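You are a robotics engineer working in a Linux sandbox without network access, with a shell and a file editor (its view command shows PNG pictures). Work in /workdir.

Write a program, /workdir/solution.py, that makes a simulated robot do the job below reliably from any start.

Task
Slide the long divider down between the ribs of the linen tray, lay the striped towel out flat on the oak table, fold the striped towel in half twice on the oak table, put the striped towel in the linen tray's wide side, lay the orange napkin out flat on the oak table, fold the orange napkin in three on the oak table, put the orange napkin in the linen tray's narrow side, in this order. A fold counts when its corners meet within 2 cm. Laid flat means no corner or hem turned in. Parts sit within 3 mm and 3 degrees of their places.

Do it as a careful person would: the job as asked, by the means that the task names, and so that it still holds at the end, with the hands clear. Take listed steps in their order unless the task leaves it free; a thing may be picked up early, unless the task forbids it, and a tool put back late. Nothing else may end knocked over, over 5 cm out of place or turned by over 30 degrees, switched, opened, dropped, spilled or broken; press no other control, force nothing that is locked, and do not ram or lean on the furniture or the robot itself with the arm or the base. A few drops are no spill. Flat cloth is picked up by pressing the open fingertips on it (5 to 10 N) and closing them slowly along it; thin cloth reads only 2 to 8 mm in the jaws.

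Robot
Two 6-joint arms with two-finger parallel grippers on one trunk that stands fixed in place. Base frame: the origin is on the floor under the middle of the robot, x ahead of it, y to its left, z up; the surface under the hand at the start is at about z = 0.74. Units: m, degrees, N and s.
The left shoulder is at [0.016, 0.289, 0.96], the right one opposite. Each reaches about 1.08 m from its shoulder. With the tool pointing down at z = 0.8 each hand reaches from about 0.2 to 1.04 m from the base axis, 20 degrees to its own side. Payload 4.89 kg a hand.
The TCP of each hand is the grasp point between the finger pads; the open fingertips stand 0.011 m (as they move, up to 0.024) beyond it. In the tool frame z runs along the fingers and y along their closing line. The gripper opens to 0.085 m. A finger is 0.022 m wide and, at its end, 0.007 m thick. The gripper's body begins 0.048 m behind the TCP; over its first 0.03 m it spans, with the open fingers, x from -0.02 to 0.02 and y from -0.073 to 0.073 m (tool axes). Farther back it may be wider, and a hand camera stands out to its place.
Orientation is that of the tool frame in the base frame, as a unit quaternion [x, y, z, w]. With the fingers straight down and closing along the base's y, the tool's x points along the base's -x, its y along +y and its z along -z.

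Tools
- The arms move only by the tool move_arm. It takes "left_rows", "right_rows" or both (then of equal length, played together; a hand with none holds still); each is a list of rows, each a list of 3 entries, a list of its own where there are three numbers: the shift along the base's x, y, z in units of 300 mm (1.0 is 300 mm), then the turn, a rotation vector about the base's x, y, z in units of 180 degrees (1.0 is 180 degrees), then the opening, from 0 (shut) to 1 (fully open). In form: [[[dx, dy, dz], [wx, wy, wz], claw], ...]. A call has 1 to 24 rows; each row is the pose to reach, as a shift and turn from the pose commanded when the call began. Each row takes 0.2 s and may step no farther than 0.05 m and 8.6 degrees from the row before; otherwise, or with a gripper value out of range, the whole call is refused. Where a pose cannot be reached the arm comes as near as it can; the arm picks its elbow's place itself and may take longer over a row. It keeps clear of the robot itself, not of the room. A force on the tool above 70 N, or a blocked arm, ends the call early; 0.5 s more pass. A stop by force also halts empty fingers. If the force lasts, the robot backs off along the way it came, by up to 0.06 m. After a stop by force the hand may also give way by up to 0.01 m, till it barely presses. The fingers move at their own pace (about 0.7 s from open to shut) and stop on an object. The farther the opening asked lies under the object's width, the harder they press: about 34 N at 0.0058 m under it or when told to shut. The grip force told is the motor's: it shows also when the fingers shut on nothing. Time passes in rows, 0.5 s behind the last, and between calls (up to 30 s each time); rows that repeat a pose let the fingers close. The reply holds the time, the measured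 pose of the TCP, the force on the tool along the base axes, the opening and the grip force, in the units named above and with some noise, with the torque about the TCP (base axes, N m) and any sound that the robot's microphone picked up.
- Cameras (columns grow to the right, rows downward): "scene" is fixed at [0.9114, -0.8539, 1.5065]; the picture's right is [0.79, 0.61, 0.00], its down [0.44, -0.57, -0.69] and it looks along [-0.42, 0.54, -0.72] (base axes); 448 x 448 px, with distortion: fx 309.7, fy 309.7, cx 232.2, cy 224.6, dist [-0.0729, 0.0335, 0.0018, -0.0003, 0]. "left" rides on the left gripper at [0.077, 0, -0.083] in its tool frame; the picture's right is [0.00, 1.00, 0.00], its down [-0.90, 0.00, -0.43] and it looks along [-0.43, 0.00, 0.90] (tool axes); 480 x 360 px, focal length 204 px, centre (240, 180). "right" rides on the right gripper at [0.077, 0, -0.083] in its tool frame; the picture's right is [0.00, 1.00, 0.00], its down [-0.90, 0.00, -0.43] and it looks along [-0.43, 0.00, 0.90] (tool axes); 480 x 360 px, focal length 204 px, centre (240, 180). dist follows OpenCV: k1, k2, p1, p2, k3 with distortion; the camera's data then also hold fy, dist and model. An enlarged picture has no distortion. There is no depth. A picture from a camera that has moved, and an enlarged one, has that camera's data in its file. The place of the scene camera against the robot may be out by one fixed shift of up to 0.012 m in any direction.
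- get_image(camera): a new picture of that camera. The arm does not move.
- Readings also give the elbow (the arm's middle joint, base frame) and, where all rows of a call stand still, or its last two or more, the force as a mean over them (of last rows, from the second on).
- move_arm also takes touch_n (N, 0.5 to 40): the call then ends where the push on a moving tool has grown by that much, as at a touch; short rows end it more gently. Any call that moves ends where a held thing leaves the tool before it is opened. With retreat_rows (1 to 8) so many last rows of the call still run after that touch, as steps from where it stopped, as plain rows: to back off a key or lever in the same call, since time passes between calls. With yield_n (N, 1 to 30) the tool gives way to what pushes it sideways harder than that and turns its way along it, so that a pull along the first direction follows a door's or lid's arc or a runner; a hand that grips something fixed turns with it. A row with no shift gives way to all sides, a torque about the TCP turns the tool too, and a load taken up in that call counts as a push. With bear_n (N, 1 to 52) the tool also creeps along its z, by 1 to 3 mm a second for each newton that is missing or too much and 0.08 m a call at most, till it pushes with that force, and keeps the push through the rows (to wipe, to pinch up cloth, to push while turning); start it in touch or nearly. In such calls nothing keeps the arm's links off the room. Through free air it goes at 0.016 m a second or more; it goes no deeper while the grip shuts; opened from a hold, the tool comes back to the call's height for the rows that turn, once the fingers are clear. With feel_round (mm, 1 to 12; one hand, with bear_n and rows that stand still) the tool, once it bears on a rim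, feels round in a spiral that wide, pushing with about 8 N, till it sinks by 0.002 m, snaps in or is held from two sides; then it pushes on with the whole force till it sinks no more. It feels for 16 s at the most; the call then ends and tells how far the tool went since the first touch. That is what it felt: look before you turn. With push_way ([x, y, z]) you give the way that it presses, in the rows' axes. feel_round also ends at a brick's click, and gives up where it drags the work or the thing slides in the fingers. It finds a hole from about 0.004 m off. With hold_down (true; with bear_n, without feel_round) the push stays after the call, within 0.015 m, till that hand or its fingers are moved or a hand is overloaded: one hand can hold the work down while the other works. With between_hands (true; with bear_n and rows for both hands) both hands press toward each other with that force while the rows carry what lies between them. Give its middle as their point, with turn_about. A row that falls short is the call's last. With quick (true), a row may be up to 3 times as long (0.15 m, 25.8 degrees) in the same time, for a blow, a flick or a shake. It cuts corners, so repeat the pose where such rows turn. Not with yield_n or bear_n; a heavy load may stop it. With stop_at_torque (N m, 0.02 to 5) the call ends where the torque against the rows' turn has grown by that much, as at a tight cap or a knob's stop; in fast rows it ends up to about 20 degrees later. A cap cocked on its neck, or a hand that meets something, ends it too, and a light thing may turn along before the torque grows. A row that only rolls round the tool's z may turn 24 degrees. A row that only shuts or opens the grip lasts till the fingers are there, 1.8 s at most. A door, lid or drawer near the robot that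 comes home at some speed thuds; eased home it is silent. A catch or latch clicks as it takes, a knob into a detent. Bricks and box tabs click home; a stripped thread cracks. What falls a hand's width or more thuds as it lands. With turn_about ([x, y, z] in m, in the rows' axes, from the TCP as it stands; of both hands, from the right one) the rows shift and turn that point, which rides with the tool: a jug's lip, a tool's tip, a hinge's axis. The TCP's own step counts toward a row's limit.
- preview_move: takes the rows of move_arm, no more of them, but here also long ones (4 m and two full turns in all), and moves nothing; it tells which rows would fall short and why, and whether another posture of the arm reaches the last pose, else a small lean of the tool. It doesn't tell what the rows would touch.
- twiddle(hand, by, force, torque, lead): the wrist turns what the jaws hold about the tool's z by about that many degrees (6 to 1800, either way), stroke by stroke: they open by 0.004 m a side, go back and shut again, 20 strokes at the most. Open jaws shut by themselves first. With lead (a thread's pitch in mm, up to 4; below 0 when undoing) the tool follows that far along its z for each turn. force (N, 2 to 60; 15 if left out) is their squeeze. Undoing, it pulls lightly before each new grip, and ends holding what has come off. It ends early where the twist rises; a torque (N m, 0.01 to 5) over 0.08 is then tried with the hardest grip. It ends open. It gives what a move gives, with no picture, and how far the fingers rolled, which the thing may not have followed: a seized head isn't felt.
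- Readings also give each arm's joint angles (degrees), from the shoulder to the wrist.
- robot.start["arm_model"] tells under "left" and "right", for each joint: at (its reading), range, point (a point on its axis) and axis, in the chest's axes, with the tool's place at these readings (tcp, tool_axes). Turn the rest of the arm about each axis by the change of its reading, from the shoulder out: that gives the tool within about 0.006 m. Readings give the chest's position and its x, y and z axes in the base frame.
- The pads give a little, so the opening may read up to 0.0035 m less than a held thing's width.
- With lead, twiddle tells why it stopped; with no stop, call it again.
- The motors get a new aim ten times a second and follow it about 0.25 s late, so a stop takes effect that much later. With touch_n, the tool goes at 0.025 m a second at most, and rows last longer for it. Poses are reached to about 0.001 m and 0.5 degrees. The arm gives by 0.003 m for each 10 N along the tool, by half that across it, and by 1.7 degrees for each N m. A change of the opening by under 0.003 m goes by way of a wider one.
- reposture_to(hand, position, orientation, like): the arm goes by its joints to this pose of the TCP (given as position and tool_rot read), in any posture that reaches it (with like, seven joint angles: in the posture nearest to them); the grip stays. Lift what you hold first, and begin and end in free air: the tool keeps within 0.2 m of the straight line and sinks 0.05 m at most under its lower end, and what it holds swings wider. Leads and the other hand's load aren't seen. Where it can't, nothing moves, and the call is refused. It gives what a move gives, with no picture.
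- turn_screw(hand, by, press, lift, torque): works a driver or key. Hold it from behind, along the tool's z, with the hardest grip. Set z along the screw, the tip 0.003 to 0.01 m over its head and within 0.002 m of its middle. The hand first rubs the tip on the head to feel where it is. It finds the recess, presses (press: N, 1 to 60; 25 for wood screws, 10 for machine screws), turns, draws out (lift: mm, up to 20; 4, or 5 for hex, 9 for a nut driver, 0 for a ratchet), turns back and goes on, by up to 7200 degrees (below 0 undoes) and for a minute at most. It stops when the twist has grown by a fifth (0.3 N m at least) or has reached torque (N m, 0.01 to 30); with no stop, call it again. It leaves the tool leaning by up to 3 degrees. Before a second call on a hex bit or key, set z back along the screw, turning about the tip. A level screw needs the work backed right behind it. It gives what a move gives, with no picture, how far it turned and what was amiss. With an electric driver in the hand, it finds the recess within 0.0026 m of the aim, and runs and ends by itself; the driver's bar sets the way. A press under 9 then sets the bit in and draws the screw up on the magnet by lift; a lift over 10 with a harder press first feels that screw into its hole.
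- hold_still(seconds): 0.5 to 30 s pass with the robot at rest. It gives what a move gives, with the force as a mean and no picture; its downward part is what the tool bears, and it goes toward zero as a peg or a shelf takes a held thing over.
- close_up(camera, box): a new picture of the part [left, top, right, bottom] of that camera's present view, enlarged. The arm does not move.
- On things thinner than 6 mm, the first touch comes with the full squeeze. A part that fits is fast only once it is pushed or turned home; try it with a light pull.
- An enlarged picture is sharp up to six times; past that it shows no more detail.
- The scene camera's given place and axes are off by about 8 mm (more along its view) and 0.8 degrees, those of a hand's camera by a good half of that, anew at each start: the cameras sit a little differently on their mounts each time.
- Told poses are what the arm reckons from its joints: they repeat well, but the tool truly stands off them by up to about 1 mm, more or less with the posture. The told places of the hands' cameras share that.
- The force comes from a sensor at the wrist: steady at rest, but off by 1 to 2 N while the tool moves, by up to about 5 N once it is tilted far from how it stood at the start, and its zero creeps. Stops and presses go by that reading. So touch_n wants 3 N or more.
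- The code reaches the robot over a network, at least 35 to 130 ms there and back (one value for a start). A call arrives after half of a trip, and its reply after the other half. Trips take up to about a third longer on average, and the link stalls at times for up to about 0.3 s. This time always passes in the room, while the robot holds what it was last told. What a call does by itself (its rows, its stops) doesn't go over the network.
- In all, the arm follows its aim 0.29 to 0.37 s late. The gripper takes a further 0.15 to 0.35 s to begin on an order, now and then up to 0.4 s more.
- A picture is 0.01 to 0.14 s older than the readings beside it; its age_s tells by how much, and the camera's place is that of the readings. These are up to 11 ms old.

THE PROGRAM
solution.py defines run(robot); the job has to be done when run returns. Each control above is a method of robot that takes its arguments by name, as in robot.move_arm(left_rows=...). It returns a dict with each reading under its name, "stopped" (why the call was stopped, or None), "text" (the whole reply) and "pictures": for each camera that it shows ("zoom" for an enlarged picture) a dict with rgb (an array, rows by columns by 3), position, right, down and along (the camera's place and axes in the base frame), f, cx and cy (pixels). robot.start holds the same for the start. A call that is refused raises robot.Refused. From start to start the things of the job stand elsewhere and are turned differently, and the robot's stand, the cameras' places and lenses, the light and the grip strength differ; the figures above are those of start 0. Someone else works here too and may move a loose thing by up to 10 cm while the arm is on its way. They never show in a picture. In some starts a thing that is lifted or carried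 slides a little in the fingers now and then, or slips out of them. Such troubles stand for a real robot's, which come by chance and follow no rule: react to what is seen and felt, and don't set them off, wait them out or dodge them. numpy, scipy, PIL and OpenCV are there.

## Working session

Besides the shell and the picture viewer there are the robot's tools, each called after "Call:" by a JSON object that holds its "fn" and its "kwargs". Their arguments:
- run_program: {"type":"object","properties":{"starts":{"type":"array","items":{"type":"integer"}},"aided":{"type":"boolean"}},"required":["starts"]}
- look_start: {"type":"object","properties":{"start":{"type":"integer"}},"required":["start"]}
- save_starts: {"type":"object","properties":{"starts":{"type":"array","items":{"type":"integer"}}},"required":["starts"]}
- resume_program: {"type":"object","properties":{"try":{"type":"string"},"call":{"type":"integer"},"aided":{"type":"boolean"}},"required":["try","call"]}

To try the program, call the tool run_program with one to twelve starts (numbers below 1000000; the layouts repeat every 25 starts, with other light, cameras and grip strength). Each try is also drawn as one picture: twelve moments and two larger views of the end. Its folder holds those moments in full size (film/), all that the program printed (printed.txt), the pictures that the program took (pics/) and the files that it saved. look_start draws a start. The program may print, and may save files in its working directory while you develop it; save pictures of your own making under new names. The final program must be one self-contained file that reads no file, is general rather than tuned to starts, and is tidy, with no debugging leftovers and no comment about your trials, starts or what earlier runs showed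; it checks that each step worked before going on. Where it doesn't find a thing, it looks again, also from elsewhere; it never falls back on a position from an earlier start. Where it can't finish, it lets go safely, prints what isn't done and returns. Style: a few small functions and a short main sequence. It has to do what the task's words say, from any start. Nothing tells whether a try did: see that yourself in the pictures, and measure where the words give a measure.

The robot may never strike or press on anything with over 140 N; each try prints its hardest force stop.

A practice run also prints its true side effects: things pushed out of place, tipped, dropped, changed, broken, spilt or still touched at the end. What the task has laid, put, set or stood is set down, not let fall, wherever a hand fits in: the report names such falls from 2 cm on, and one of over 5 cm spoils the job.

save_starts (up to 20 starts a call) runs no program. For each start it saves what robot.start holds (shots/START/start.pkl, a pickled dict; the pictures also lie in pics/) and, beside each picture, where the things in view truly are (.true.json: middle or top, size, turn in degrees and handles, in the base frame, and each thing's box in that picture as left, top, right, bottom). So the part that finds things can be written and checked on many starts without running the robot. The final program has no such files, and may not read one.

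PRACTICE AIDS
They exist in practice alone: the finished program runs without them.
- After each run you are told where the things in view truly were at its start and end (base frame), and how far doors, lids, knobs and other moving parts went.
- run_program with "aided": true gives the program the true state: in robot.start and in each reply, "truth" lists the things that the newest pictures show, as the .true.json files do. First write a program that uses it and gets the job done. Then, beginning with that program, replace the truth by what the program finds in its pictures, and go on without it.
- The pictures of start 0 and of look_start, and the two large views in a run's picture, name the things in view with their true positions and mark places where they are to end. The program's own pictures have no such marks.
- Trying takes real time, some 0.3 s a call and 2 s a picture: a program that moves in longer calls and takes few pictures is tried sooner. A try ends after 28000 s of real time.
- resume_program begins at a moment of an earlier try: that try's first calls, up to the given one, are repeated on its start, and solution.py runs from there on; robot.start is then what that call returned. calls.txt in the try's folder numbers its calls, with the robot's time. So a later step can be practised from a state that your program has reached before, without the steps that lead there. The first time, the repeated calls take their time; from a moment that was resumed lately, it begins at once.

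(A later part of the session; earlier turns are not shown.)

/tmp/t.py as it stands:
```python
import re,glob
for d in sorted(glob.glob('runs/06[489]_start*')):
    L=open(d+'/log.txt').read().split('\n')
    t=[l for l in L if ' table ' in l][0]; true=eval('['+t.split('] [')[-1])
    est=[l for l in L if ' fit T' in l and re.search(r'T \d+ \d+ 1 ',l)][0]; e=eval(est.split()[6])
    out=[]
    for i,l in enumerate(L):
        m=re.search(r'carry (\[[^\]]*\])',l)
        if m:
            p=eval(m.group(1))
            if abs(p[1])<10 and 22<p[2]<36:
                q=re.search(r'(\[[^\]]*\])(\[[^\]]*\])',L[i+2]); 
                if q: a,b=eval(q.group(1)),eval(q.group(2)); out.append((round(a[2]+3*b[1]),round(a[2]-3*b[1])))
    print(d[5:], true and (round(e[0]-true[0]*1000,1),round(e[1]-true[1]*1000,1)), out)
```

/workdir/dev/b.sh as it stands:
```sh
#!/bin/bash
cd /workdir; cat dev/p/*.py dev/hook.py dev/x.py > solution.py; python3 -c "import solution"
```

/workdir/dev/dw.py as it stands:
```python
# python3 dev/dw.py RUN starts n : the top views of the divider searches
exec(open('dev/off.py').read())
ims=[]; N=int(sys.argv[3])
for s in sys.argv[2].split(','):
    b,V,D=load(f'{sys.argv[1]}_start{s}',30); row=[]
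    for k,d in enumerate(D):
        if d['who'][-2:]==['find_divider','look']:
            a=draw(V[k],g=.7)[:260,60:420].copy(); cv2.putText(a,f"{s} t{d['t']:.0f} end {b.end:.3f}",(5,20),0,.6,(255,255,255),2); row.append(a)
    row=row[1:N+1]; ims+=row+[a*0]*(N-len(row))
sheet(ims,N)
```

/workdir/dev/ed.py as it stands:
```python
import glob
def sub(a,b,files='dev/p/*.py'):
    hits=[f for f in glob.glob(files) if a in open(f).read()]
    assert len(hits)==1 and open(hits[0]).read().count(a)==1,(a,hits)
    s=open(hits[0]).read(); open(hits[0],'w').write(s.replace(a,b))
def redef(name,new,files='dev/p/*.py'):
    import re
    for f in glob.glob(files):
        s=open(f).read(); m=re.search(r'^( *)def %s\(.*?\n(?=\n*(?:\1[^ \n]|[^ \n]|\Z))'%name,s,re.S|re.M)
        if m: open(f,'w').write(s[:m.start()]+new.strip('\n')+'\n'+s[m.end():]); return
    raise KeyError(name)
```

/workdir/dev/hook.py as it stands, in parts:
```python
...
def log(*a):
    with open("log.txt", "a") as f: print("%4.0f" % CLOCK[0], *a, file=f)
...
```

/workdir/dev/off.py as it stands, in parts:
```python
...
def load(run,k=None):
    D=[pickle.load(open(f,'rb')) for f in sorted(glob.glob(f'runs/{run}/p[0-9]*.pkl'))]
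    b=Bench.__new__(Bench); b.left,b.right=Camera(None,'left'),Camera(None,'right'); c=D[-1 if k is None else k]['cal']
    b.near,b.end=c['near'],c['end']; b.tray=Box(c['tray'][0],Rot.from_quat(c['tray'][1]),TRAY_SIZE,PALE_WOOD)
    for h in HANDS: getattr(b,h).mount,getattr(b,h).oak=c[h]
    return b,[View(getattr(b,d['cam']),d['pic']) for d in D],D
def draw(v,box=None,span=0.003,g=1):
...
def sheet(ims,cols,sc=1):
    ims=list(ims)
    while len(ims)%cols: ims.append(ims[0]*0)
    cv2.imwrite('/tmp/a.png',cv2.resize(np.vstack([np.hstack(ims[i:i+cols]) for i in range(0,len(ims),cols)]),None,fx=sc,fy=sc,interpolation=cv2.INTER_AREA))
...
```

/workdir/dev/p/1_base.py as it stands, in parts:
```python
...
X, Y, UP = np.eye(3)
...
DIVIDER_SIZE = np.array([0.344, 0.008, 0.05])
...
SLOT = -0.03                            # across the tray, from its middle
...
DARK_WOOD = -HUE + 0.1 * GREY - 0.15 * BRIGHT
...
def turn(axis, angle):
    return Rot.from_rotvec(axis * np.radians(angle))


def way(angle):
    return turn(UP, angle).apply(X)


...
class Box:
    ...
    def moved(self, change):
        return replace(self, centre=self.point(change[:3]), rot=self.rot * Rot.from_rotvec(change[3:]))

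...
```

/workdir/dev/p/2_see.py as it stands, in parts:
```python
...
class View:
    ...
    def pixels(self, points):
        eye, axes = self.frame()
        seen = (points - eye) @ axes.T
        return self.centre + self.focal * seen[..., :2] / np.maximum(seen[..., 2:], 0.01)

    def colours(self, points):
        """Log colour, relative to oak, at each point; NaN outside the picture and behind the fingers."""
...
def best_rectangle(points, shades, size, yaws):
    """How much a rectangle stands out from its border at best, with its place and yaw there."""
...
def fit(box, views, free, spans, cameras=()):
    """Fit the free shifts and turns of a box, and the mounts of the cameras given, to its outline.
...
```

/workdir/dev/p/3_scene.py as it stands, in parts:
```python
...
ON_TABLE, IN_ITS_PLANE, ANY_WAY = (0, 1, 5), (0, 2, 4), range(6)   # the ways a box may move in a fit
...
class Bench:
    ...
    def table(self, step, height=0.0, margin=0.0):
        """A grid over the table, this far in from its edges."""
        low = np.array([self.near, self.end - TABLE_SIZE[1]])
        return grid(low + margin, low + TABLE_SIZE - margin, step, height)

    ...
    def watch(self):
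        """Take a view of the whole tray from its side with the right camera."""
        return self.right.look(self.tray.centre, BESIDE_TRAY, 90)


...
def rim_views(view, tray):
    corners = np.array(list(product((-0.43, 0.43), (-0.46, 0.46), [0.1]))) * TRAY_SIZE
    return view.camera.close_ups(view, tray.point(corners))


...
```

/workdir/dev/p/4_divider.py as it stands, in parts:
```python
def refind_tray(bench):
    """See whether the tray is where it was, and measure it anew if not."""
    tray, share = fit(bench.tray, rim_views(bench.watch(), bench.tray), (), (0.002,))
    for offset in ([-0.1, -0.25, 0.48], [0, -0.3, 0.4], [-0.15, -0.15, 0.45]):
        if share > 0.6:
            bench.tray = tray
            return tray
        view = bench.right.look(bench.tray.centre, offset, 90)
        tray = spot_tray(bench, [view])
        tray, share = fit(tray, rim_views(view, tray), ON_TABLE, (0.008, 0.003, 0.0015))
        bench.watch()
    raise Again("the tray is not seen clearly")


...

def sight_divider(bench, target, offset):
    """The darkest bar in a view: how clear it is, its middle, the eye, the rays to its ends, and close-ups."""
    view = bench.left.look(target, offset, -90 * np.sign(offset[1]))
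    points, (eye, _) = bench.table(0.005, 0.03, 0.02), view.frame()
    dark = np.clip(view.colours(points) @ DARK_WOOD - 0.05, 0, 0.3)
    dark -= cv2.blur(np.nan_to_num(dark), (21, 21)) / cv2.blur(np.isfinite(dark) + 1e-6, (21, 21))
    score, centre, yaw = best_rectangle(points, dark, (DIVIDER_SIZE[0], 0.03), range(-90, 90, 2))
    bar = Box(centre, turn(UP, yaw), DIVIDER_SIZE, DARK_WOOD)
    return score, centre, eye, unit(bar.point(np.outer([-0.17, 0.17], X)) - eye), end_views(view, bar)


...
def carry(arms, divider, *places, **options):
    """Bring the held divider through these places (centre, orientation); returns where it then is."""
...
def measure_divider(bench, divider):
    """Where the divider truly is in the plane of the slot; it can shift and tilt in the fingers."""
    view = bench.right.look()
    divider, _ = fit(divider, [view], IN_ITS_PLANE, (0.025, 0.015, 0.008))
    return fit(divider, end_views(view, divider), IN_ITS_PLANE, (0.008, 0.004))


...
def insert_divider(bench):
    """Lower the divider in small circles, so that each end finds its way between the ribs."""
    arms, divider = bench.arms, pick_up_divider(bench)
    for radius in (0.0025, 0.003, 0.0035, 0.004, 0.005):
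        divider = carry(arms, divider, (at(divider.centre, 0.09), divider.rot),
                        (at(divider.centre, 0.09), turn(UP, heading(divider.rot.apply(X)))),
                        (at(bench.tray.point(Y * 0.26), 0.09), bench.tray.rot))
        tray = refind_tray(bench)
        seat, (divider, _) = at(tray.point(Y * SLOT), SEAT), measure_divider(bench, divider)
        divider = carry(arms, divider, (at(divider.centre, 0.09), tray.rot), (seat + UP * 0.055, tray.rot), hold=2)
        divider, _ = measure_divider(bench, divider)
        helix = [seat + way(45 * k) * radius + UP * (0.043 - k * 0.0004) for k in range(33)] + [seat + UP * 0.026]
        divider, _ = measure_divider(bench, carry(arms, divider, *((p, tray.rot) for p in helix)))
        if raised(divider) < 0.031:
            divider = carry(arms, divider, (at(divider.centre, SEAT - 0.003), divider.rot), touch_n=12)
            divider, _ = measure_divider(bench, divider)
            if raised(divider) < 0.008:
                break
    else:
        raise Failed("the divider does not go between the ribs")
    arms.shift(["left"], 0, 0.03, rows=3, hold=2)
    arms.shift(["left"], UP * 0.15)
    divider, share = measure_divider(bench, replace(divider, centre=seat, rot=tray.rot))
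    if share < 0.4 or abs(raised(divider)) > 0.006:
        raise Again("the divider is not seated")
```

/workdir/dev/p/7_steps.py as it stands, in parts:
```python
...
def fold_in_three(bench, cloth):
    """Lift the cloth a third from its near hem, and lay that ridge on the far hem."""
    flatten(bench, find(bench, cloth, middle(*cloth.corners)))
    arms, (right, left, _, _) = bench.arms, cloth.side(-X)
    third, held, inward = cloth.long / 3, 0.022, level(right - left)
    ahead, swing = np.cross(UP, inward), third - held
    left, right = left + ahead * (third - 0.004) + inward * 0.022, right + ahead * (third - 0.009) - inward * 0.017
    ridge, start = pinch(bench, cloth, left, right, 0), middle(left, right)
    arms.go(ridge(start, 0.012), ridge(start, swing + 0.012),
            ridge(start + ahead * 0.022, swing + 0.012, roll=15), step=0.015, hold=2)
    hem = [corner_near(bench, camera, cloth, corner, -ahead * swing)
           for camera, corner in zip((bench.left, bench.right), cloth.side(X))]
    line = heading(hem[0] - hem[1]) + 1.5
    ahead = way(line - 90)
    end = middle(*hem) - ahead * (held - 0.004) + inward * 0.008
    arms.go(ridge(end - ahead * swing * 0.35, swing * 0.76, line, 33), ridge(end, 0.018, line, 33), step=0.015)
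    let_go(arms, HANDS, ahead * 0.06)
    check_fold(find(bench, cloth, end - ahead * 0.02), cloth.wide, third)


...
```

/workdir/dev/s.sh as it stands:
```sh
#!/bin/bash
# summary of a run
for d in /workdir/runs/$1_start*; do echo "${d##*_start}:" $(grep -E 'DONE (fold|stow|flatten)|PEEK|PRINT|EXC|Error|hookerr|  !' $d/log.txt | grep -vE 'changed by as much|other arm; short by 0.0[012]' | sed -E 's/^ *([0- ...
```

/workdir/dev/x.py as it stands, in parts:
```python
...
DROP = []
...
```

```bash
cd /workdir && cat > /tmp/e.py <<'EOF'
exec(open('dev/ed.py').read())
sub('''    """See whether the tray is where it was, and measure it anew if not."""
    tray, share = fit(bench.tray, rim_views(bench.watch(), bench.tray), (), (0.002,))
''','''    """Measure the tray anew; it may have been nudged or moved."""
    tray, share = fit(bench.tray, rim_views(bench.watch(), bench.tray), ON_TABLE, (0.003, 0.0015))
''')
sub("    for radius in (0.0025, 0.003, 0.0035, 0.004, 0.005):\n","    for aside in (0, 0.0015, -0.0015, 0.003, -0.003, 0, 0.005, -0.005, 0.002, -0.002):\n")
sub('''        helix = [seat + way(45 * k) * radius + UP * (0.043 - k * 0.0004) for k in range(33)] + [seat + UP * 0.026]
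        divider, _ = measure_divider(bench, carry(arms, divider, *((p, tray.rot) for p in helix)))
''','''        wiggle = [(seat + Y * aside + way(45 * k) * 0.0028 + UP * (0.042 - k * 0.0003),
                   turn(UP, 0.6 * np.sin(0.5 * k)) * tray.rot) for k in range(45)]
        divider, _ = measure_divider(bench, carry(arms, divider, *wiggle, (seat + Y * aside + UP * 0.026, tray.rot)))
''')
sub("Lower the divider in small circles, so","Lower the divider with a small wiggle, so")
sub("left + ahead * (third - 0.004) + inward * 0.022, right + ahead * (third - 0.009)","left + ahead * (third - 0.003) + inward * 0.022, right + ahead * (third - 0.005)")
sub("(held - 0.004) + inward * 0.008","(held - 0.004) + inward * 0.009")
EOF
python3 /tmp/e.py; cp dev/x0.py dev/x.py; cat >> dev/x.py <<'EOF'
_at2 = attempt
def attempt(b, step, *things):
    global SLOT
    if step.__name__ == "survey": return _at2(b, step, *things)
    if step.__name__ == "insert_divider":
        k = int(b.end * 1e7) % 4; SLOT += (0.003, -0.003, 0.002, -0.002)[k]; log("PRINT bias", SLOT + 0.03)
        if k > 1: DROP.append(1)
        return _at2(b, step, *things)
EOF
bash dev/b.sh
```

```text
(no output)
```

Call:
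{"fn": "run_program", "kwargs": {"starts": [4,28,44,40,33,41,49,35,37,30,43,39], "aided": true}}

```text
start 4: the program ran to its end; ended at 273 s after 200 calls; force stops 0; side effects: none; picture: runs/070_start4/film.png
truly, at the start (base frame, m): linen tray middle [0.746, 0.24, 0.762], turned -91.0 degrees; long divider middle [0.795, 0.512, 0.777], turned 10.0 degrees; striped towel middle [0.93, -0.379, 0.745], its own corners [[0.862, -0.232, 0.741], [0.837, -0.514, 0.741], [1.039, -0.526, 0.741], [1.032, -0.241, 0.741]], 48% lying open; oak table top [0.73, 0.07, 0.74], turned -90.0 degrees; linen tray's wide side top [0.747, 0.311, 0.745], turned -91.0 degrees; orange napkin middle [0.899, -0.093, 0.744], its own corners [[0.763, -0.097, 0.741], [1.018, -0.153, 0.741], [1.043, -0.027, 0.741], [0.78, -0.009, 0.741]], 52% lying open; linen tray's narrow side top [0.745, 0.139, 0.745], turned -91.0 degrees
truly, at the end (base frame, m): linen tray middle [0.746, 0.24, 0.762], turned -91.0 degrees; long divider middle [0.745, 0.21, 0.77], turned -1.0 degrees; striped towel middle [0.93, -0.379, 0.745], its own corners [[0.862, -0.232, 0.741], [0.837, -0.514, 0.741], [1.039, -0.526, 0.741], [1.032, -0.241, 0.741]], 48% lying open; oak table top [0.73, 0.07, 0.74], turned -90.0 degrees; linen tray's wide side top [0.747, 0.311, 0.745], turned -91.0 degrees; orange napkin middle [0.899, -0.093, 0.744], its own corners [[0.763, -0.097, 0.741], [1.018, -0.153, 0.741], [1.043, -0.027, 0.741], [0.78, -0.009, 0.741]], 52% lying open; linen tray's narrow side top [0.745, 0.139, 0.745], turned -91.0 degrees; divider stand middle [0.79, 0.535, 0.755], turned 2.0 degrees
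Trying again: the divider slipped out of the fingers.
Trying again: the divider is not gripped.
The job is done.

start 28: the program ran to its end; ended at 217 s after 163 calls; force stops 0; side effects: none; picture: runs/070_start28/film.png
truly, at the start (base frame, m): linen tray middle [0.657, 0.279, 0.762], turned -91.0 degrees; long divider middle [0.694, 0.562, 0.777], turned 5.0 degrees; striped towel middle [0.84, -0.324, 0.745], its own corners [[0.772, -0.177, 0.741], [0.748, -0.461, 0.741], [0.951, -0.47, 0.741], [0.941, -0.185, 0.741]], 49% lying open; oak table top [0.63, 0.12, 0.74], turned -90.0 degrees; linen tray's wide side top [0.658, 0.35, 0.745], turned -91.0 degrees; orange napkin middle [0.801, -0.022, 0.744], its own corners [[0.676, -0.074, 0.741], [0.933, -0.03, 0.741], [0.906, 0.095, 0.741], [0.658, 0.006, 0.741]], 52% lying open; linen tray's narrow side top [0.655, 0.178, 0.745], turned -91.0 degrees; divider stand middle [0.694, 0.562, 0.755], turned 5.0 degrees
truly, at the end (base frame, m): linen tray middle [0.656, 0.278, 0.762], turned -91.0 degrees; long divider middle [0.656, 0.248, 0.77], turned -1.0 degrees; striped towel middle [0.84, -0.324, 0.745], its own corners [[0.772, -0.177, 0.741], [0.748, -0.461, 0.741], [0.951, -0.47, 0.741], [0.941, -0.185, 0.741]], 49% lying open; oak table top [0.63, 0.12, 0.74], turned -90.0 degrees; linen tray's wide side top [0.657, 0.349, 0.745], turned -91.0 degrees; orange napkin middle [0.801, -0.022, 0.744], its own corners [[0.676, -0.074, 0.741], [0.933, -0.03, 0.741], [0.906, 0.095, 0.741], [0.658, 0.006, 0.741]], 52% lying open; linen tray's narrow side top [0.655, 0.177, 0.745], turned -91.0 degrees; divider stand middle [0.693, 0.569, 0.755], turned 3.0 degrees
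Trying again: test drop.
The job is done.

start 44: the program ran to its end; ended at 85 s after 84 calls; force stops 0; side effects: none; picture: runs/070_start44/film.png
truly, at the start (base frame, m): linen tray middle [0.595, 0.283, 0.762], turned -95.0 degrees; long divider middle [0.625, 0.565, 0.777], turned 9.0 degrees; striped towel middle [0.75, -0.327, 0.745], its own corners [[0.671, -0.186, 0.741], [0.67, -0.471, 0.741], [0.872, -0.463, 0.741], [0.839, -0.18, 0.741]], 49% lying open; oak table top [0.58, 0.12, 0.74], turned -90.0 degrees; linen tray's wide side top [0.601, 0.354, 0.745], turned -95.0 degrees; orange napkin middle [0.749, -0.048, 0.744], its own corners [[0.615, -0.024, 0.741], [0.851, -0.132, 0.741], [0.905, -0.016, 0.741], [0.653, 0.061, 0.741]], 52% lying open; linen tray's narrow side top [0.588, 0.183, 0.745], turned -95.0 degrees; divider stand middle [0.625, 0.565, 0.755], turned 9.0 degrees
truly, at the end (base frame, m): linen tray middle [0.596, 0.286, 0.762], turned -94.0 degrees; long divider middle [0.594, 0.256, 0.77], turned -4.0 degrees; striped towel middle [0.75, -0.327, 0.745], its own corners [[0.671, -0.186, 0.741], [0.67, -0.471, 0.741], [0.872, -0.463, 0.741], [0.839, -0.18, 0.741]], 49% lying open; oak table top [0.58, 0.12, 0.74], turned -90.0 degrees; linen tray's wide side top [0.601, 0.357, 0.745], turned -94.0 degrees; orange napkin middle [0.749, -0.048, 0.744], its own corners [[0.615, -0.024, 0.741], [0.851, -0.132, 0.741], [0.905, -0.016, 0.741], [0.653, 0.061, 0.741]], 52% lying open; linen tray's narrow side top [0.588, 0.185, 0.745], turned -94.0 degrees; divider stand middle [0.625, 0.565, 0.755], turned 9.0 degrees
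The job is done.

start 40: the program ran to its end; ended at 86 s after 84 calls; force stops 0; side effects: none; picture: runs/070_start40/film.png
truly, at the start (base frame, m): linen tray middle [0.715, 0.288, 0.762], turned -93.0 degrees; long divider middle [0.733, 0.567, 0.777], turned 6.0 degrees; striped towel middle [0.849, -0.331, 0.745], its own corners [[0.78, -0.185, 0.741], [0.757, -0.467, 0.741], [0.959, -0.478, 0.741], [0.95, -0.192, 0.741]], 49% lying open; oak table top [0.68, 0.12, 0.74], turned -90.0 degrees; linen tray's wide side top [0.718, 0.359, 0.745], turned -93.0 degrees; orange napkin middle [0.835, -0.08, 0.744], its own corners [[0.707, -0.131, 0.741], [0.967, -0.097, 0.741], [0.949, 0.03, 0.741], [0.695, -0.039, 0.741]], 52% lying open; linen tray's narrow side top [0.71, 0.187, 0.745], turned -93.0 degrees; divider stand middle [0.733, 0.567, 0.755], turned 6.0 degrees
truly, at the end (base frame, m): linen tray middle [0.715, 0.292, 0.762], turned -92.0 degrees; long divider middle [0.714, 0.261, 0.77], turned -2.0 degrees; striped towel middle [0.849, -0.331, 0.745], its own corners [[0.78, -0.185, 0.741], [0.757, -0.467, 0.741], [0.959, -0.478, 0.741], [0.95, -0.192, 0.741]], 49% lying open; oak table top [0.68, 0.12, 0.74], turned -90.0 degrees; linen tray's wide side top [0.718, 0.363, 0.745], turned -92.0 degrees; orange napkin middle [0.835, -0.08, 0.744], its own corners [[0.707, -0.131, 0.741], [0.967, -0.097, 0.741], [0.949, 0.03, 0.741], [0.695, -0.039, 0.741]], 52% lying open; linen tray's narrow side top [0.711, 0.191, 0.745], turned -92.0 degrees; divider stand middle [0.733, 0.566, 0.755], turned 6.0 degrees
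The job is done.

start 33: the program ran to its end; ended at 170 s after 146 calls; force stops 0; side effects: none; picture: runs/070_start33/film.png
truly, at the start (base frame, m): linen tray middle [0.687, 0.227, 0.762], turned -91.0 degrees; long divider middle [0.716, 0.472, 0.777], turned 5.0 degrees; striped towel middle [0.834, -0.377, 0.745], its own corners [[0.768, -0.229, 0.741], [0.738, -0.511, 0.741], [0.938, -0.527, 0.741], [0.939, -0.241, 0.741]], 48% lying open; oak table top [0.63, 0.07, 0.74], turned -90.0 degrees; linen tray's wide side top [0.688, 0.298, 0.745], turned -91.0 degrees; orange napkin middle [0.799, -0.108, 0.744], its own corners [[0.672, -0.161, 0.741], [0.93, -0.124, 0.741], [0.912, 0.003, 0.741], [0.659, -0.069, 0.741]], 52% lying open; linen tray's narrow side top [0.686, 0.126, 0.745], turned -91.0 degrees
truly, at the end (base frame, m): linen tray middle [0.688, 0.229, 0.762], turned -90.0 degrees; long divider middle [0.688, 0.199, 0.77], turned 0.0 degrees; striped towel middle [0.834, -0.377, 0.745], its own corners [[0.768, -0.229, 0.741], [0.738, -0.511, 0.741], [0.938, -0.527, 0.741], [0.939, -0.241, 0.741]], 48% lying open; oak table top [0.63, 0.07, 0.74], turned -90.0 degrees; linen tray's wide side top [0.688, 0.3, 0.745], turned -90.0 degrees; orange napkin middle [0.799, -0.108, 0.744], its own corners [[0.672, -0.161, 0.741], [0.93, -0.124, 0.741], [0.912, 0.003, 0.741], [0.659, -0.069, 0.741]], 52% lying open; linen tray's narrow side top [0.687, 0.128, 0.745], turned -90.0 degrees; divider stand middle [0.716, 0.472, 0.755], turned 5.0 degrees
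Trying again: test drop.
The job is done.

start 41: the program ran to its end; ended at 167 s after 145 calls; force stops 0; side effects: none; picture: runs/070_start41/film.png
truly, at the start (base frame, m): linen tray middle [0.608, 0.237, 0.762], turned -93.0 degrees; long divider middle [0.651, 0.505, 0.777], turned 7.0 degrees; striped towel middle [0.689, -0.384, 0.745], its own corners [[0.619, -0.238, 0.741], [0.597, -0.521, 0.741], [0.799, -0.53, 0.741], [0.79, -0.245, 0.741]], 48% lying open; oak table top [0.58, 0.07, 0.74], turned -90.0 degrees; linen tray's wide side top [0.611, 0.308, 0.745], turned -93.0 degrees; orange napkin middle [0.72, -0.139, 0.744], its own corners [[0.59, -0.184, 0.741], [0.851, -0.162, 0.741], [0.839, -0.035, 0.741], [0.583, -0.091, 0.741]], 52% lying open; linen tray's narrow side top [0.604, 0.136, 0.745], turned -93.0 degrees
truly, at the end (base frame, m): linen tray middle [0.609, 0.24, 0.762], turned -92.0 degrees; long divider middle [0.608, 0.211, 0.77], turned -3.0 degrees; striped towel middle [0.689, -0.384, 0.745], its own corners [[0.619, -0.238, 0.741], [0.597, -0.521, 0.741], [0.799, -0.53, 0.741], [0.79, -0.245, 0.741]], 48% lying open; oak table top [0.58, 0.07, 0.74], turned -90.0 degrees; linen tray's wide side top [0.612, 0.311, 0.745], turned -92.0 degrees; orange napkin middle [0.72, -0.139, 0.744], its own corners [[0.59, -0.184, 0.741], [0.851, -0.162, 0.741], [0.839, -0.035, 0.741], [0.583, -0.091, 0.741]], 52% lying open; linen tray's narrow side top [0.605, 0.14, 0.745], turned -92.0 degrees; divider stand middle [0.651, 0.506, 0.755], turned 6.0 degrees
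Trying again: test drop.
The job is done.

start 49: the program ran to its end; ended at 645 s after 459 calls; force stops 0; side effects: none; picture: runs/070_start49/film.png
truly, at the start (base frame, m): linen tray middle [0.629, 0.242, 0.762], turned -88.0 degrees; long divider middle [0.648, 0.487, 0.777], turned -2.0 degrees; striped towel middle [0.743, -0.378, 0.746], its own corners [[0.683, -0.227, 0.741], [0.64, -0.508, 0.741], [0.841, -0.532, 0.741], [0.853, -0.246, 0.741]], 48% lying open; oak table top [0.58, 0.07, 0.74], turned -90.0 degrees; linen tray's wide side top [0.626, 0.313, 0.745], turned -88.0 degrees; orange napkin middle [0.79, -0.083, 0.744], its own corners [[0.654, -0.078, 0.741], [0.904, -0.151, 0.741], [0.937, -0.026, 0.741], [0.677, 0.009, 0.741]], 52% lying open; linen tray's narrow side top [0.632, 0.141, 0.745], turned -88.0 degrees
truly, at the end (base frame, m): linen tray middle [0.629, 0.242, 0.762], turned -88.0 degrees; long divider middle [0.634, 0.266, 0.79], turned 0.0 degrees; striped towel middle [0.743, -0.378, 0.746], its own corners [[0.683, -0.227, 0.741], [0.64, -0.508, 0.741], [0.841, -0.532, 0.741], [0.853, -0.246, 0.741]], 48% lying open; oak table top [0.58, 0.07, 0.74], turned -90.0 degrees; linen tray's wide side top [0.626, 0.313, 0.745], turned -88.0 degrees; orange napkin middle [0.79, -0.083, 0.744], its own corners [[0.654, -0.078, 0.741], [0.904, -0.151, 0.741], [0.937, -0.026, 0.741], [0.677, 0.009, 0.741]], 52% lying open; linen tray's narrow side top [0.632, 0.141, 0.745], turned -88.0 degrees; divider stand middle [0.648, 0.487, 0.755], turned -2.0 degrees
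Trying again: test drop.
Trying again: the divider is not found.
Trying again: the divider is not found.
Trying again: the divider is not found.
Trying again: the divider is not found.
Trying again: the divider is not found.
Trying again: the divider is not found.
Trying again: the divider is not found.
Trying again: the divider is not found.
Trying again: the divider is not found.
Stopped: ten attempts went wrong. Not done: sliding the divider in, making room for the towel, fetching the towel, laying the towel flat, turning the towel, folding the towel once, folding the towel again, turning the folded towel, putting the towel in the wide side, fetching the napkin, laying the napkin flat, folding the napkin in three, putting the napkin in the narrow side.

start 35: the program ran to its end; ended at 132 s after 122 calls; force stops 0; side effects: none; picture: runs/070_start35/film.png
truly, at the start (base frame, m): linen tray middle [0.605, 0.229, 0.762], turned -92.0 degrees; long divider middle [0.629, 0.494, 0.777], turned -3.0 degrees; striped towel middle [0.77, -0.38, 0.745], its own corners [[0.682, -0.243, 0.741], [0.695, -0.527, 0.741], [0.897, -0.511, 0.741], [0.852, -0.229, 0.741]], 48% lying open; oak table top [0.58, 0.07, 0.74], turned -90.0 degrees; linen tray's wide side top [0.607, 0.3, 0.745], turned -92.0 degrees; orange napkin middle [0.71, -0.126, 0.744], its own corners [[0.579, -0.168, 0.741], [0.84, -0.152, 0.741], [0.831, -0.025, 0.741], [0.573, -0.077, 0.741]], 52% lying open; linen tray's narrow side top [0.602, 0.128, 0.745], turned -92.0 degrees; divider stand middle [0.629, 0.494, 0.755], turned -3.0 degrees
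truly, at the end (base frame, m): linen tray middle [0.608, 0.234, 0.762], turned -91.0 degrees; long divider middle [0.607, 0.203, 0.77], turned -1.0 degrees; striped towel middle [0.77, -0.38, 0.745], its own corners [[0.682, -0.243, 0.741], [0.695, -0.527, 0.741], [0.897, -0.511, 0.741], [0.852, -0.229, 0.741]], 48% lying open; oak table top [0.58, 0.07, 0.74], turned -90.0 degrees; linen tray's wide side top [0.609, 0.305, 0.745], turned -91.0 degrees; orange napkin middle [0.71, -0.126, 0.744], its own corners [[0.579, -0.168, 0.741], [0.84, -0.152, 0.741], [0.831, -0.025, 0.741], [0.573, -0.077, 0.741]], 52% lying open; linen tray's narrow side top [0.605, 0.133, 0.745], turned -91.0 degrees; divider stand middle [0.629, 0.498, 0.755], turned -3.0 degrees
The job is done.

start 37: the program ran to its end; ended at 803 s after 534 calls; force stops 0; side effects: none; picture: runs/070_start37/film.png
truly, at the start (base frame, m): linen tray middle [0.663, 0.286, 0.762], turned -87.0 degrees; long divider middle [0.693, 0.541, 0.777], turned 6.0 degrees; striped towel middle [0.83, -0.32, 0.745], its own corners [[0.751, -0.178, 0.741], [0.747, -0.463, 0.741], [0.947, -0.46, 0.741], [0.922, -0.175, 0.741]], 49% lying open; oak table top [0.63, 0.12, 0.74], turned -90.0 degrees; linen tray's wide side top [0.659, 0.357, 0.745], turned -87.0 degrees; orange napkin middle [0.867, -0.046, 0.747], its own corners [[0.732, -0.075, 0.741], [0.987, -0.104, 0.741], [1.004, 0.028, 0.741], [0.741, 0.023, 0.741]], 46% lying open; linen tray's narrow side top [0.668, 0.185, 0.745], turned -87.0 degrees; divider stand middle [0.693, 0.541, 0.755], turned 6.0 degrees
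truly, at the end (base frame, m): linen tray middle [0.654, 0.313, 0.762], turned -90.0 degrees; long divider middle [0.509, 0.492, 0.765], turned 0.0 degrees; striped towel middle [0.83, -0.32, 0.745], its own corners [[0.751, -0.178, 0.741], [0.747, -0.463, 0.741], [0.947, -0.46, 0.741], [0.922, -0.175, 0.741]], 49% lying open; oak table top [0.63, 0.12, 0.74], turned -90.0 degrees; linen tray's wide side top [0.654, 0.384, 0.745], turned -90.0 degrees; orange napkin middle [0.867, -0.046, 0.747], its own corners [[0.732, -0.075, 0.741], [0.987, -0.104, 0.741], [1.004, 0.028, 0.741], [0.741, 0.023, 0.741]], 46% lying open; linen tray's narrow side top [0.655, 0.212, 0.745], turned -90.0 degrees; divider stand middle [0.692, 0.556, 0.755], turned 8.0 degrees
Trying again: test drop.
Trying again: the divider is not gripped.
Trying again: the divider is not gripped.
Trying again: the divider is not gripped.
Trying again: the divider is not found.
Trying again: the divider is not gripped.
Trying again: the divider is not found.
Trying again: the divider is not gripped.
Trying again: the divider is not gripped.
Trying again: the divider is not gripped.
Stopped: ten attempts went wrong. Not done: sliding the divider in, making room for the towel, fetching the towel, laying the towel flat, turning the towel, folding the towel once, folding the towel again, turning the folded towel, putting the towel in the wide side, fetching the napkin, laying the napkin flat, folding the napkin in three, putting the napkin in the narrow side.

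start 30: the program ran to its end; ended at 182 s after 155 calls; force stops 0; side effects: none; picture: runs/070_start30/film.png
truly, at the start (base frame, m): linen tray middle [0.619, 0.294, 0.762], turned -88.0 degrees; long divider middle [0.621, 0.555, 0.777], turned 7.0 degrees; striped towel middle [0.739, -0.323, 0.745], its own corners [[0.673, -0.175, 0.741], [0.64, -0.459, 0.741], [0.848, -0.471, 0.741], [0.842, -0.185, 0.741]], 49% lying open; oak table top [0.58, 0.12, 0.74], turned -90.0 degrees; linen tray's wide side top [0.617, 0.365, 0.745], turned -88.0 degrees; orange napkin middle [0.796, -0.032, 0.744], its own corners [[0.66, -0.022, 0.741], [0.907, -0.104, 0.741], [0.946, 0.018, 0.741], [0.688, 0.065, 0.741]], 52% lying open; linen tray's narrow side top [0.623, 0.193, 0.745], turned -88.0 degrees; divider stand middle [0.621, 0.555, 0.755], turned 7.0 degrees; folded yellow t-shirt middle [0.665, -0.654, 0.771], turned -89.0 degrees; folded yellow t-shirt middle [0.675, -0.65, 0.75], turned -91.0 degrees
truly, at the end (base frame, m): linen tray middle [0.617, 0.297, 0.762], turned -88.0 degrees; long divider middle [0.619, 0.266, 0.77], turned 2.0 degrees; striped towel middle [0.739, -0.323, 0.745], its own corners [[0.673, -0.175, 0.741], [0.64, -0.459, 0.741], [0.848, -0.471, 0.741], [0.842, -0.185, 0.741]], 49% lying open; oak table top [0.58, 0.12, 0.74], turned -90.0 degrees; linen tray's wide side top [0.614, 0.368, 0.745], turned -88.0 degrees; orange napkin middle [0.796, -0.032, 0.744], its own corners [[0.66, -0.022, 0.741], [0.907, -0.104, 0.741], [0.946, 0.018, 0.741], [0.688, 0.065, 0.741]], 52% lying open; linen tray's narrow side top [0.621, 0.196, 0.745], turned -88.0 degrees; divider stand middle [0.621, 0.556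, 0.755], turned 7.0 degrees
Trying again: test drop.
The job is done.

start 43: the program ran to its end; ended at 92 s after 84 calls; force stops 0; side effects: none; picture: runs/070_start43/film.png
truly, at the start (base frame, m): linen tray middle [0.676, 0.291, 0.762], turned -90.0 degrees; long divider middle [0.683, 0.549, 0.777], turned 8.0 degrees; striped towel middle [0.85, -0.319, 0.745], its own corners [[0.779, -0.174, 0.741], [0.76, -0.457, 0.741], [0.961, -0.465, 0.741], [0.949, -0.179, 0.741]], 48% lying open; oak table top [0.63, 0.12, 0.74], turned -90.0 degrees; linen tray's wide side top [0.677, 0.362, 0.745], turned -90.0 degrees; orange napkin middle [0.82, -0.038, 0.744], its own corners [[0.682, -0.043, 0.741], [0.938, -0.099, 0.741], [0.964, 0.027, 0.741], [0.702, 0.046, 0.741]], 52% lying open; linen tray's narrow side top [0.675, 0.19, 0.745], turned -90.0 degrees; divider stand middle [0.683, 0.549, 0.755], turned 8.0 degrees
truly, at the end (base frame, m): linen tray middle [0.678, 0.293, 0.762], turned -90.0 degrees; long divider middle [0.677, 0.263, 0.77], turned 0.0 degrees; striped towel middle [0.85, -0.319, 0.745], its own corners [[0.779, -0.174, 0.741], [0.76, -0.457, 0.741], [0.961, -0.465, 0.741], [0.949, -0.179, 0.741]], 48% lying open; oak table top [0.63, 0.12, 0.74], turned -90.0 degrees; linen tray's wide side top [0.678, 0.364, 0.745], turned -90.0 degrees; orange napkin middle [0.82, -0.038, 0.744], its own corners [[0.682, -0.043, 0.741], [0.938, -0.099, 0.741], [0.964, 0.027, 0.741], [0.702, 0.046, 0.741]], 52% lying open; linen tray's narrow side top [0.677, 0.192, 0.745], turned -90.0 degrees; divider stand middle [0.684, 0.548, 0.755], turned 8.0 degrees
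The job is done.

start 39: the program ran to its end; ended at 150 s after 117 calls; force stops 0; side effects: none; picture: runs/070_start39/film.png
truly, at the start (base frame, m): linen tray middle [0.704, 0.284, 0.762], turned -87.0 degrees; long divider middle [0.755, 0.558, 0.777], turned -4.0 degrees; striped towel middle [0.879, -0.327, 0.745], its own corners [[0.797, -0.188, 0.741], [0.8, -0.471, 0.741], [1.002, -0.462, 0.741], [0.966, -0.179, 0.741]], 48% lying open; oak table top [0.68, 0.12, 0.74], turned -90.0 degrees; linen tray's wide side top [0.7, 0.355, 0.745], turned -87.0 degrees; orange napkin middle [0.869, -0.046, 0.744], its own corners [[0.745, -0.105, 0.741], [1.001, -0.054, 0.741], [0.974, 0.072, 0.741], [0.726, -0.015, 0.741]], 52% lying open; linen tray's narrow side top [0.709, 0.183, 0.745], turned -87.0 degrees; divider stand middle [0.755, 0.558, 0.755], turned -4.0 degrees
truly, at the end (base frame, m): linen tray middle [0.705, 0.283, 0.762], turned -87.0 degrees; long divider middle [0.707, 0.253, 0.77], turned 3.0 degrees; striped towel middle [0.879, -0.327, 0.745], its own corners [[0.797, -0.188, 0.741], [0.8, -0.471, 0.741], [1.002, -0.462, 0.741], [0.966, -0.179, 0.741]], 48% lying open; oak table top [0.68, 0.12, 0.74], turned -90.0 degrees; linen tray's wide side top [0.7, 0.354, 0.745], turned -87.0 degrees; orange napkin middle [0.869, -0.046, 0.744], its own corners [[0.745, -0.105, 0.741], [1.001, -0.054, 0.741], [0.974, 0.072, 0.741], [0.726, -0.015, 0.741]], 52% lying open; linen tray's narrow side top [0.71, 0.182, 0.745], turned -87.0 degrees; divider stand middle [0.755, 0.558, 0.755], turned -4.0 degrees
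Trying again: test drop.
The job is done.
```

```bash
cd /workdir; bash dev/s.sh 070; sed -i 's/06\[489\]/070/' /tmp/t.py; cp /tmp/t.py dev/ins.py; python3 /tmp/t.py
```

```text
28: 37 bias -0.0020000000000000018| 67 drop at 0.35| 67 Trying again: test drop.| 217 The job is done.|
30: 38 bias 0.0020000000000000018| 68 drop at 0.61| 68 Trying again: test drop.| 181 The job is done.|
33: 38 bias 0.0020000000000000018| 68 drop at 0.36| 68 Trying again: test drop.| 169 The job is done.|
35: 38 bias 0.002999999999999999| 132 The job is done.|
37: 38 bias 0.0020000000000000018| 67 drop at 0.20| 67 Trying again: test drop.| 146 Trying again: the divider is not gripped.| 227 Trying again: the divider is not gripped.| 308 Trying again: the divider is not gripped.| 384 Trying again: the divider is not found.| 469 Trying again: the divider is not gripped.| 542 Trying again: the divider is not found.| 626 Trying again: the divider is not gripped.| 702 Trying again: the divider is not gripped.| 793 Trying again: the divider is not gripped.| 798 Stopped: ten attempts went wrong. Not done: sliding the divider in, making room for the towel, fetching the towel, laying the towe|
39: 40 bias -0.0020000000000000018| 73 drop at 0.88| 73 Trying again: test drop.| 149 The job is done.|
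4: 37 bias 0.0020000000000000018| 66 ! stopped in row 5 (left hand): the held thing left the tool CP| 66 Trying again: the divider slipped out of the fingers.| 163 Trying again: the divider is not gripped.| 237 ! left hand out of reach, : row 12 (row 12: joint 3 at its end (1 is at the shoulder); short by 0.005| 273 The job is done.|
40: 37 bias 0.002999999999999999| 86 The job is done.|
41: 38 bias 0.0020000000000000018| 68 drop at 0.42| 68 Trying again: test drop.| 167 The job is done.|
43: 39 bias 0.002999999999999999| 92 The job is done.|
44: 36 bias 0.002999999999999999| 85 The job is done.|
49: 39 bias -0.0020000000000000018| 70 drop at 0.81| 70 Trying again: test drop.| 130 Trying again: the divider is not found.| 194 Trying again: the divider is not found.| 257 Trying again: the divider is not found.| 320 Trying again: the divider is not found.| 383 Trying again: the divider is not found.| 446 Trying again: the divider is not found.| 510 Trying again: the divider is not found.| 572 Trying again: the divider is not found.| 636 Trying again: the divider is not found.| 641 Stopped: ten attempts went wrong. Not done: sliding the divider in, making room for the towel, fetching the towel, laying the towe|
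070_start28 (-1.1, 1.6) [(26, 26)]
070_start30 (-0.3, 2.0) [(39, 14), (27, 26)]
070_start33 (0.4, 1.3) [(38, 16), (38, 16), (27, 26)]
070_start35 (0.2, 1.5) [(16, 39), (27, 25)]
070_start37 (-0.5, -2.1) []
070_start39 (-0.1, -0.2) [(26, 25)]
070_start4 (0.3, -2.3) [(27, 22)]
070_start40 (-3.4, -0.6) [(25, 26)]
070_start41 (-0.6, 1.6) [(39, 15), (38, 38), (25, 27)]
070_start43 (-0.1, -1.8) [(25, 26)]
070_start44 (-0.4, -1.3) [(25, 25)]
070_start49 (0.1, -1.3) []
```

```bash
cd /workdir && awk '$1>=70 && $1<135' runs/070_start49/log.txt | cut -c1-110; echo; awk '$1>=67 && $1<310' runs/070_start37/log.txt | cut -c1-110; python3 dev/dw.py 070 49,37 4
```

```text
  70 PRINT drop at 0.81
  70 PRINT Trying again: test drop.
 130 PRINT Trying again: the divider is not found.

  67 PRINT drop at 0.20
  67 PRINT Trying again: test drop.
  86 fit D 46 6 4 [35.3,230.0,-19.7][13.88,5.32,2.61] 0.41
  86 fit D 46 6 4 [34.3,238.9,-11.8][-53.28,-0.2,3.17] 0.62
  86 fit D 46 6 4 [32.2,237.4,-0.6][78.12,-1.81,2.11] 0.42
  86 fit D 46 6 4 [34.6,236.1,-3.7][91.5,-0.21,3.04] 0.39
  92   ! stopped in row 2 (left hand): the force on the tool changed by as much as was asked; the commanded po
 115 fit D 55 6 4 [-146.4,241.9,-21.7][-8.47,-5.24,-3.56] 0.25
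 115 fit D 55 6 4 [-145.9,240.6,-33.2][-31.69,-1.18,-0.34] 0.32
 115 fit D 55 6 4 [-143.8,233.1,-3.9][64.73,-0.21,-0.58] 0.50
 115 fit D 55 6 4 [-144.4,231.1,-15.5][99.68,-0.28,-0.64] 0.58
 124   ! stopped in row 2 (left hand): the force on the tool changed by as much as was asked; the commanded po
 146 PRINT Trying again: the divider is not gripped.
 165 fit D 64 6 4 [-253.4,234.5,-5.2][0.13,0.24,-2.42] 0.39
 165 fit D 64 6 4 [-179.2,234.0,-10.5][-3.8,-0.13,-2.11] 0.32
 165 fit D 64 6 4 [-243.5,224.9,32.7][32.04,7.55,2.26] 0.15
 165 fit D 64 6 4 [-331.1,218.8,6.4][87.32,-16.97,-1.3] 0.10
 184 fit D 73 6 4 [-143.1,236.0,3.4][1.99,-3.72,-0.07] 0.41
 184 fit D 73 6 4 [-145.5,236.5,4.8][-51.1,-9.7,1.86] 0.19
 184 fit D 73 6 4 [-141.6,236.0,6.2][31.84,3.13,-0.28] 0.32
 184 fit D 73 6 4 [-149.9,236.4,4.0][128.39,-9.75,1.85] 0.20
 203 fit D 82 6 4 [-141.2,231.7,-4.0][3.07,-0.01,-2.13] 0.54
 203 fit D 82 6 4 [-147.0,240.5,19.4][-36.48,-6.06,-1.45] 0.25
 203 fit D 82 6 4 [-141.1,234.7,5.8][25.0,3.98,-0.49] 0.32
 203 fit D 82 6 4 [-146.2,240.3,-7.3][25.12,-2.24,-3.05] 0.36
 227 PRINT Trying again: the divider is not gripped.
 246 fit D 91 6 4 [-345.9,246.0,-14.2][-1.21,-2.25,-3.42] 0.30
 246 fit D 91 6 4 [-261.1,237.7,13.6][-8.06,-15.26,-1.47] 0.11
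 246 fit D 91 6 4 [-246.3,229.8,29.3][32.0,5.8,1.15] 0.18
 246 fit D 91 6 4 [-348.7,220.6,35.5][54.4,7.23,1.85] 0.23
 265 fit D 100 6 4 [-142.1,238.3,3.0][1.92,-3.74,-0.17] 0.42
 265 fit D 100 6 4 [-149.9,238.1,2.4][-52.74,-10.13,2.03] 0.18
 265 fit D 100 6 4 [-141.8,234.1,-4.2][2.64,-0.09,-2.22] 0.40
 265 fit D 100 6 4 [-149.8,238.9,3.8][127.5,-9.64,1.75] 0.18
 284 fit D 109 6 4 [-142.0,234.2,-3.8][3.2,-0.11,-2.24] 0.48
 284 fit D 109 6 4 [-146.6,242.9,18.4][-36.66,-6.02,-1.65] 0.26
 284 fit D 109 6 4 [-142.8,242.6,-7.8][24.67,-2.24,-3.26] 0.33
 284 fit D 109 6 4 [-142.8,242.6,-7.7][24.64,-2.24,-3.26] 0.34
 308 PRINT Trying again: the divider is not gripped.
```

View /tmp/a.png

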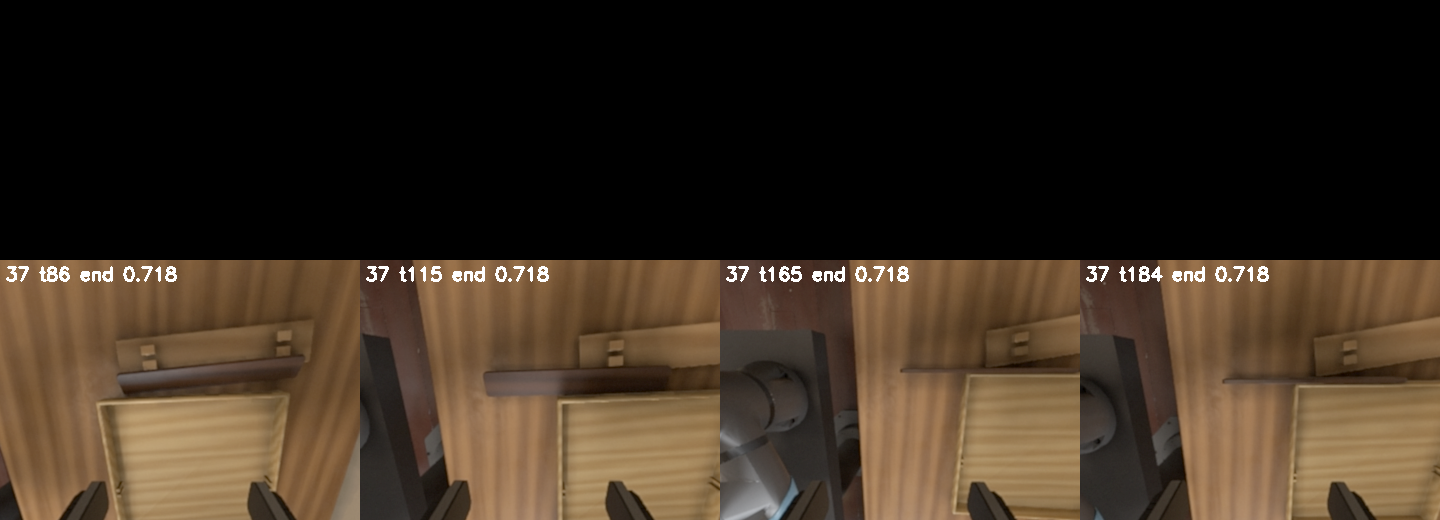

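```bash
cd /workdir && cat > /tmp/t.py <<'EOF'
exec(open('dev/off.py').read())
b,V,D=load('070_start49',30); ims=[]
for k,d in enumerate(D):
    if d['who'][-2:]==['sight_divider','look'] and d['t']>70 and len(ims)<8:
        view=V[k]; points=b.table(0.005,0.03,0.02); dark=np.clip(view.colours(points)@DARK_WOOD-0.05,0,0.3)
        dark -= cv2.blur(np.nan_to_num(dark), (21, 21)) / cv2.blur(np.isfinite(dark) + 1e-6, (21, 21))
        s,c,yaw=best_rectangle(points,dark,(DIVIDER_SIZE[0],0.03),range(-90,90,2)); a=draw(view,g=.7)
        p=view.pixels(c+np.outer([-.17,.17],way(yaw))).astype(int); cv2.line(a,tuple(p[0]),tuple(p[1]),(0,255,0)); cv2.putText(a,"%.3f"%s,(5,20),0,.6,(255,255,255),2); ims.append(a)
sheet(ims,4)
EOF
python3 /tmp/t.py
```

```text
(no output)
```

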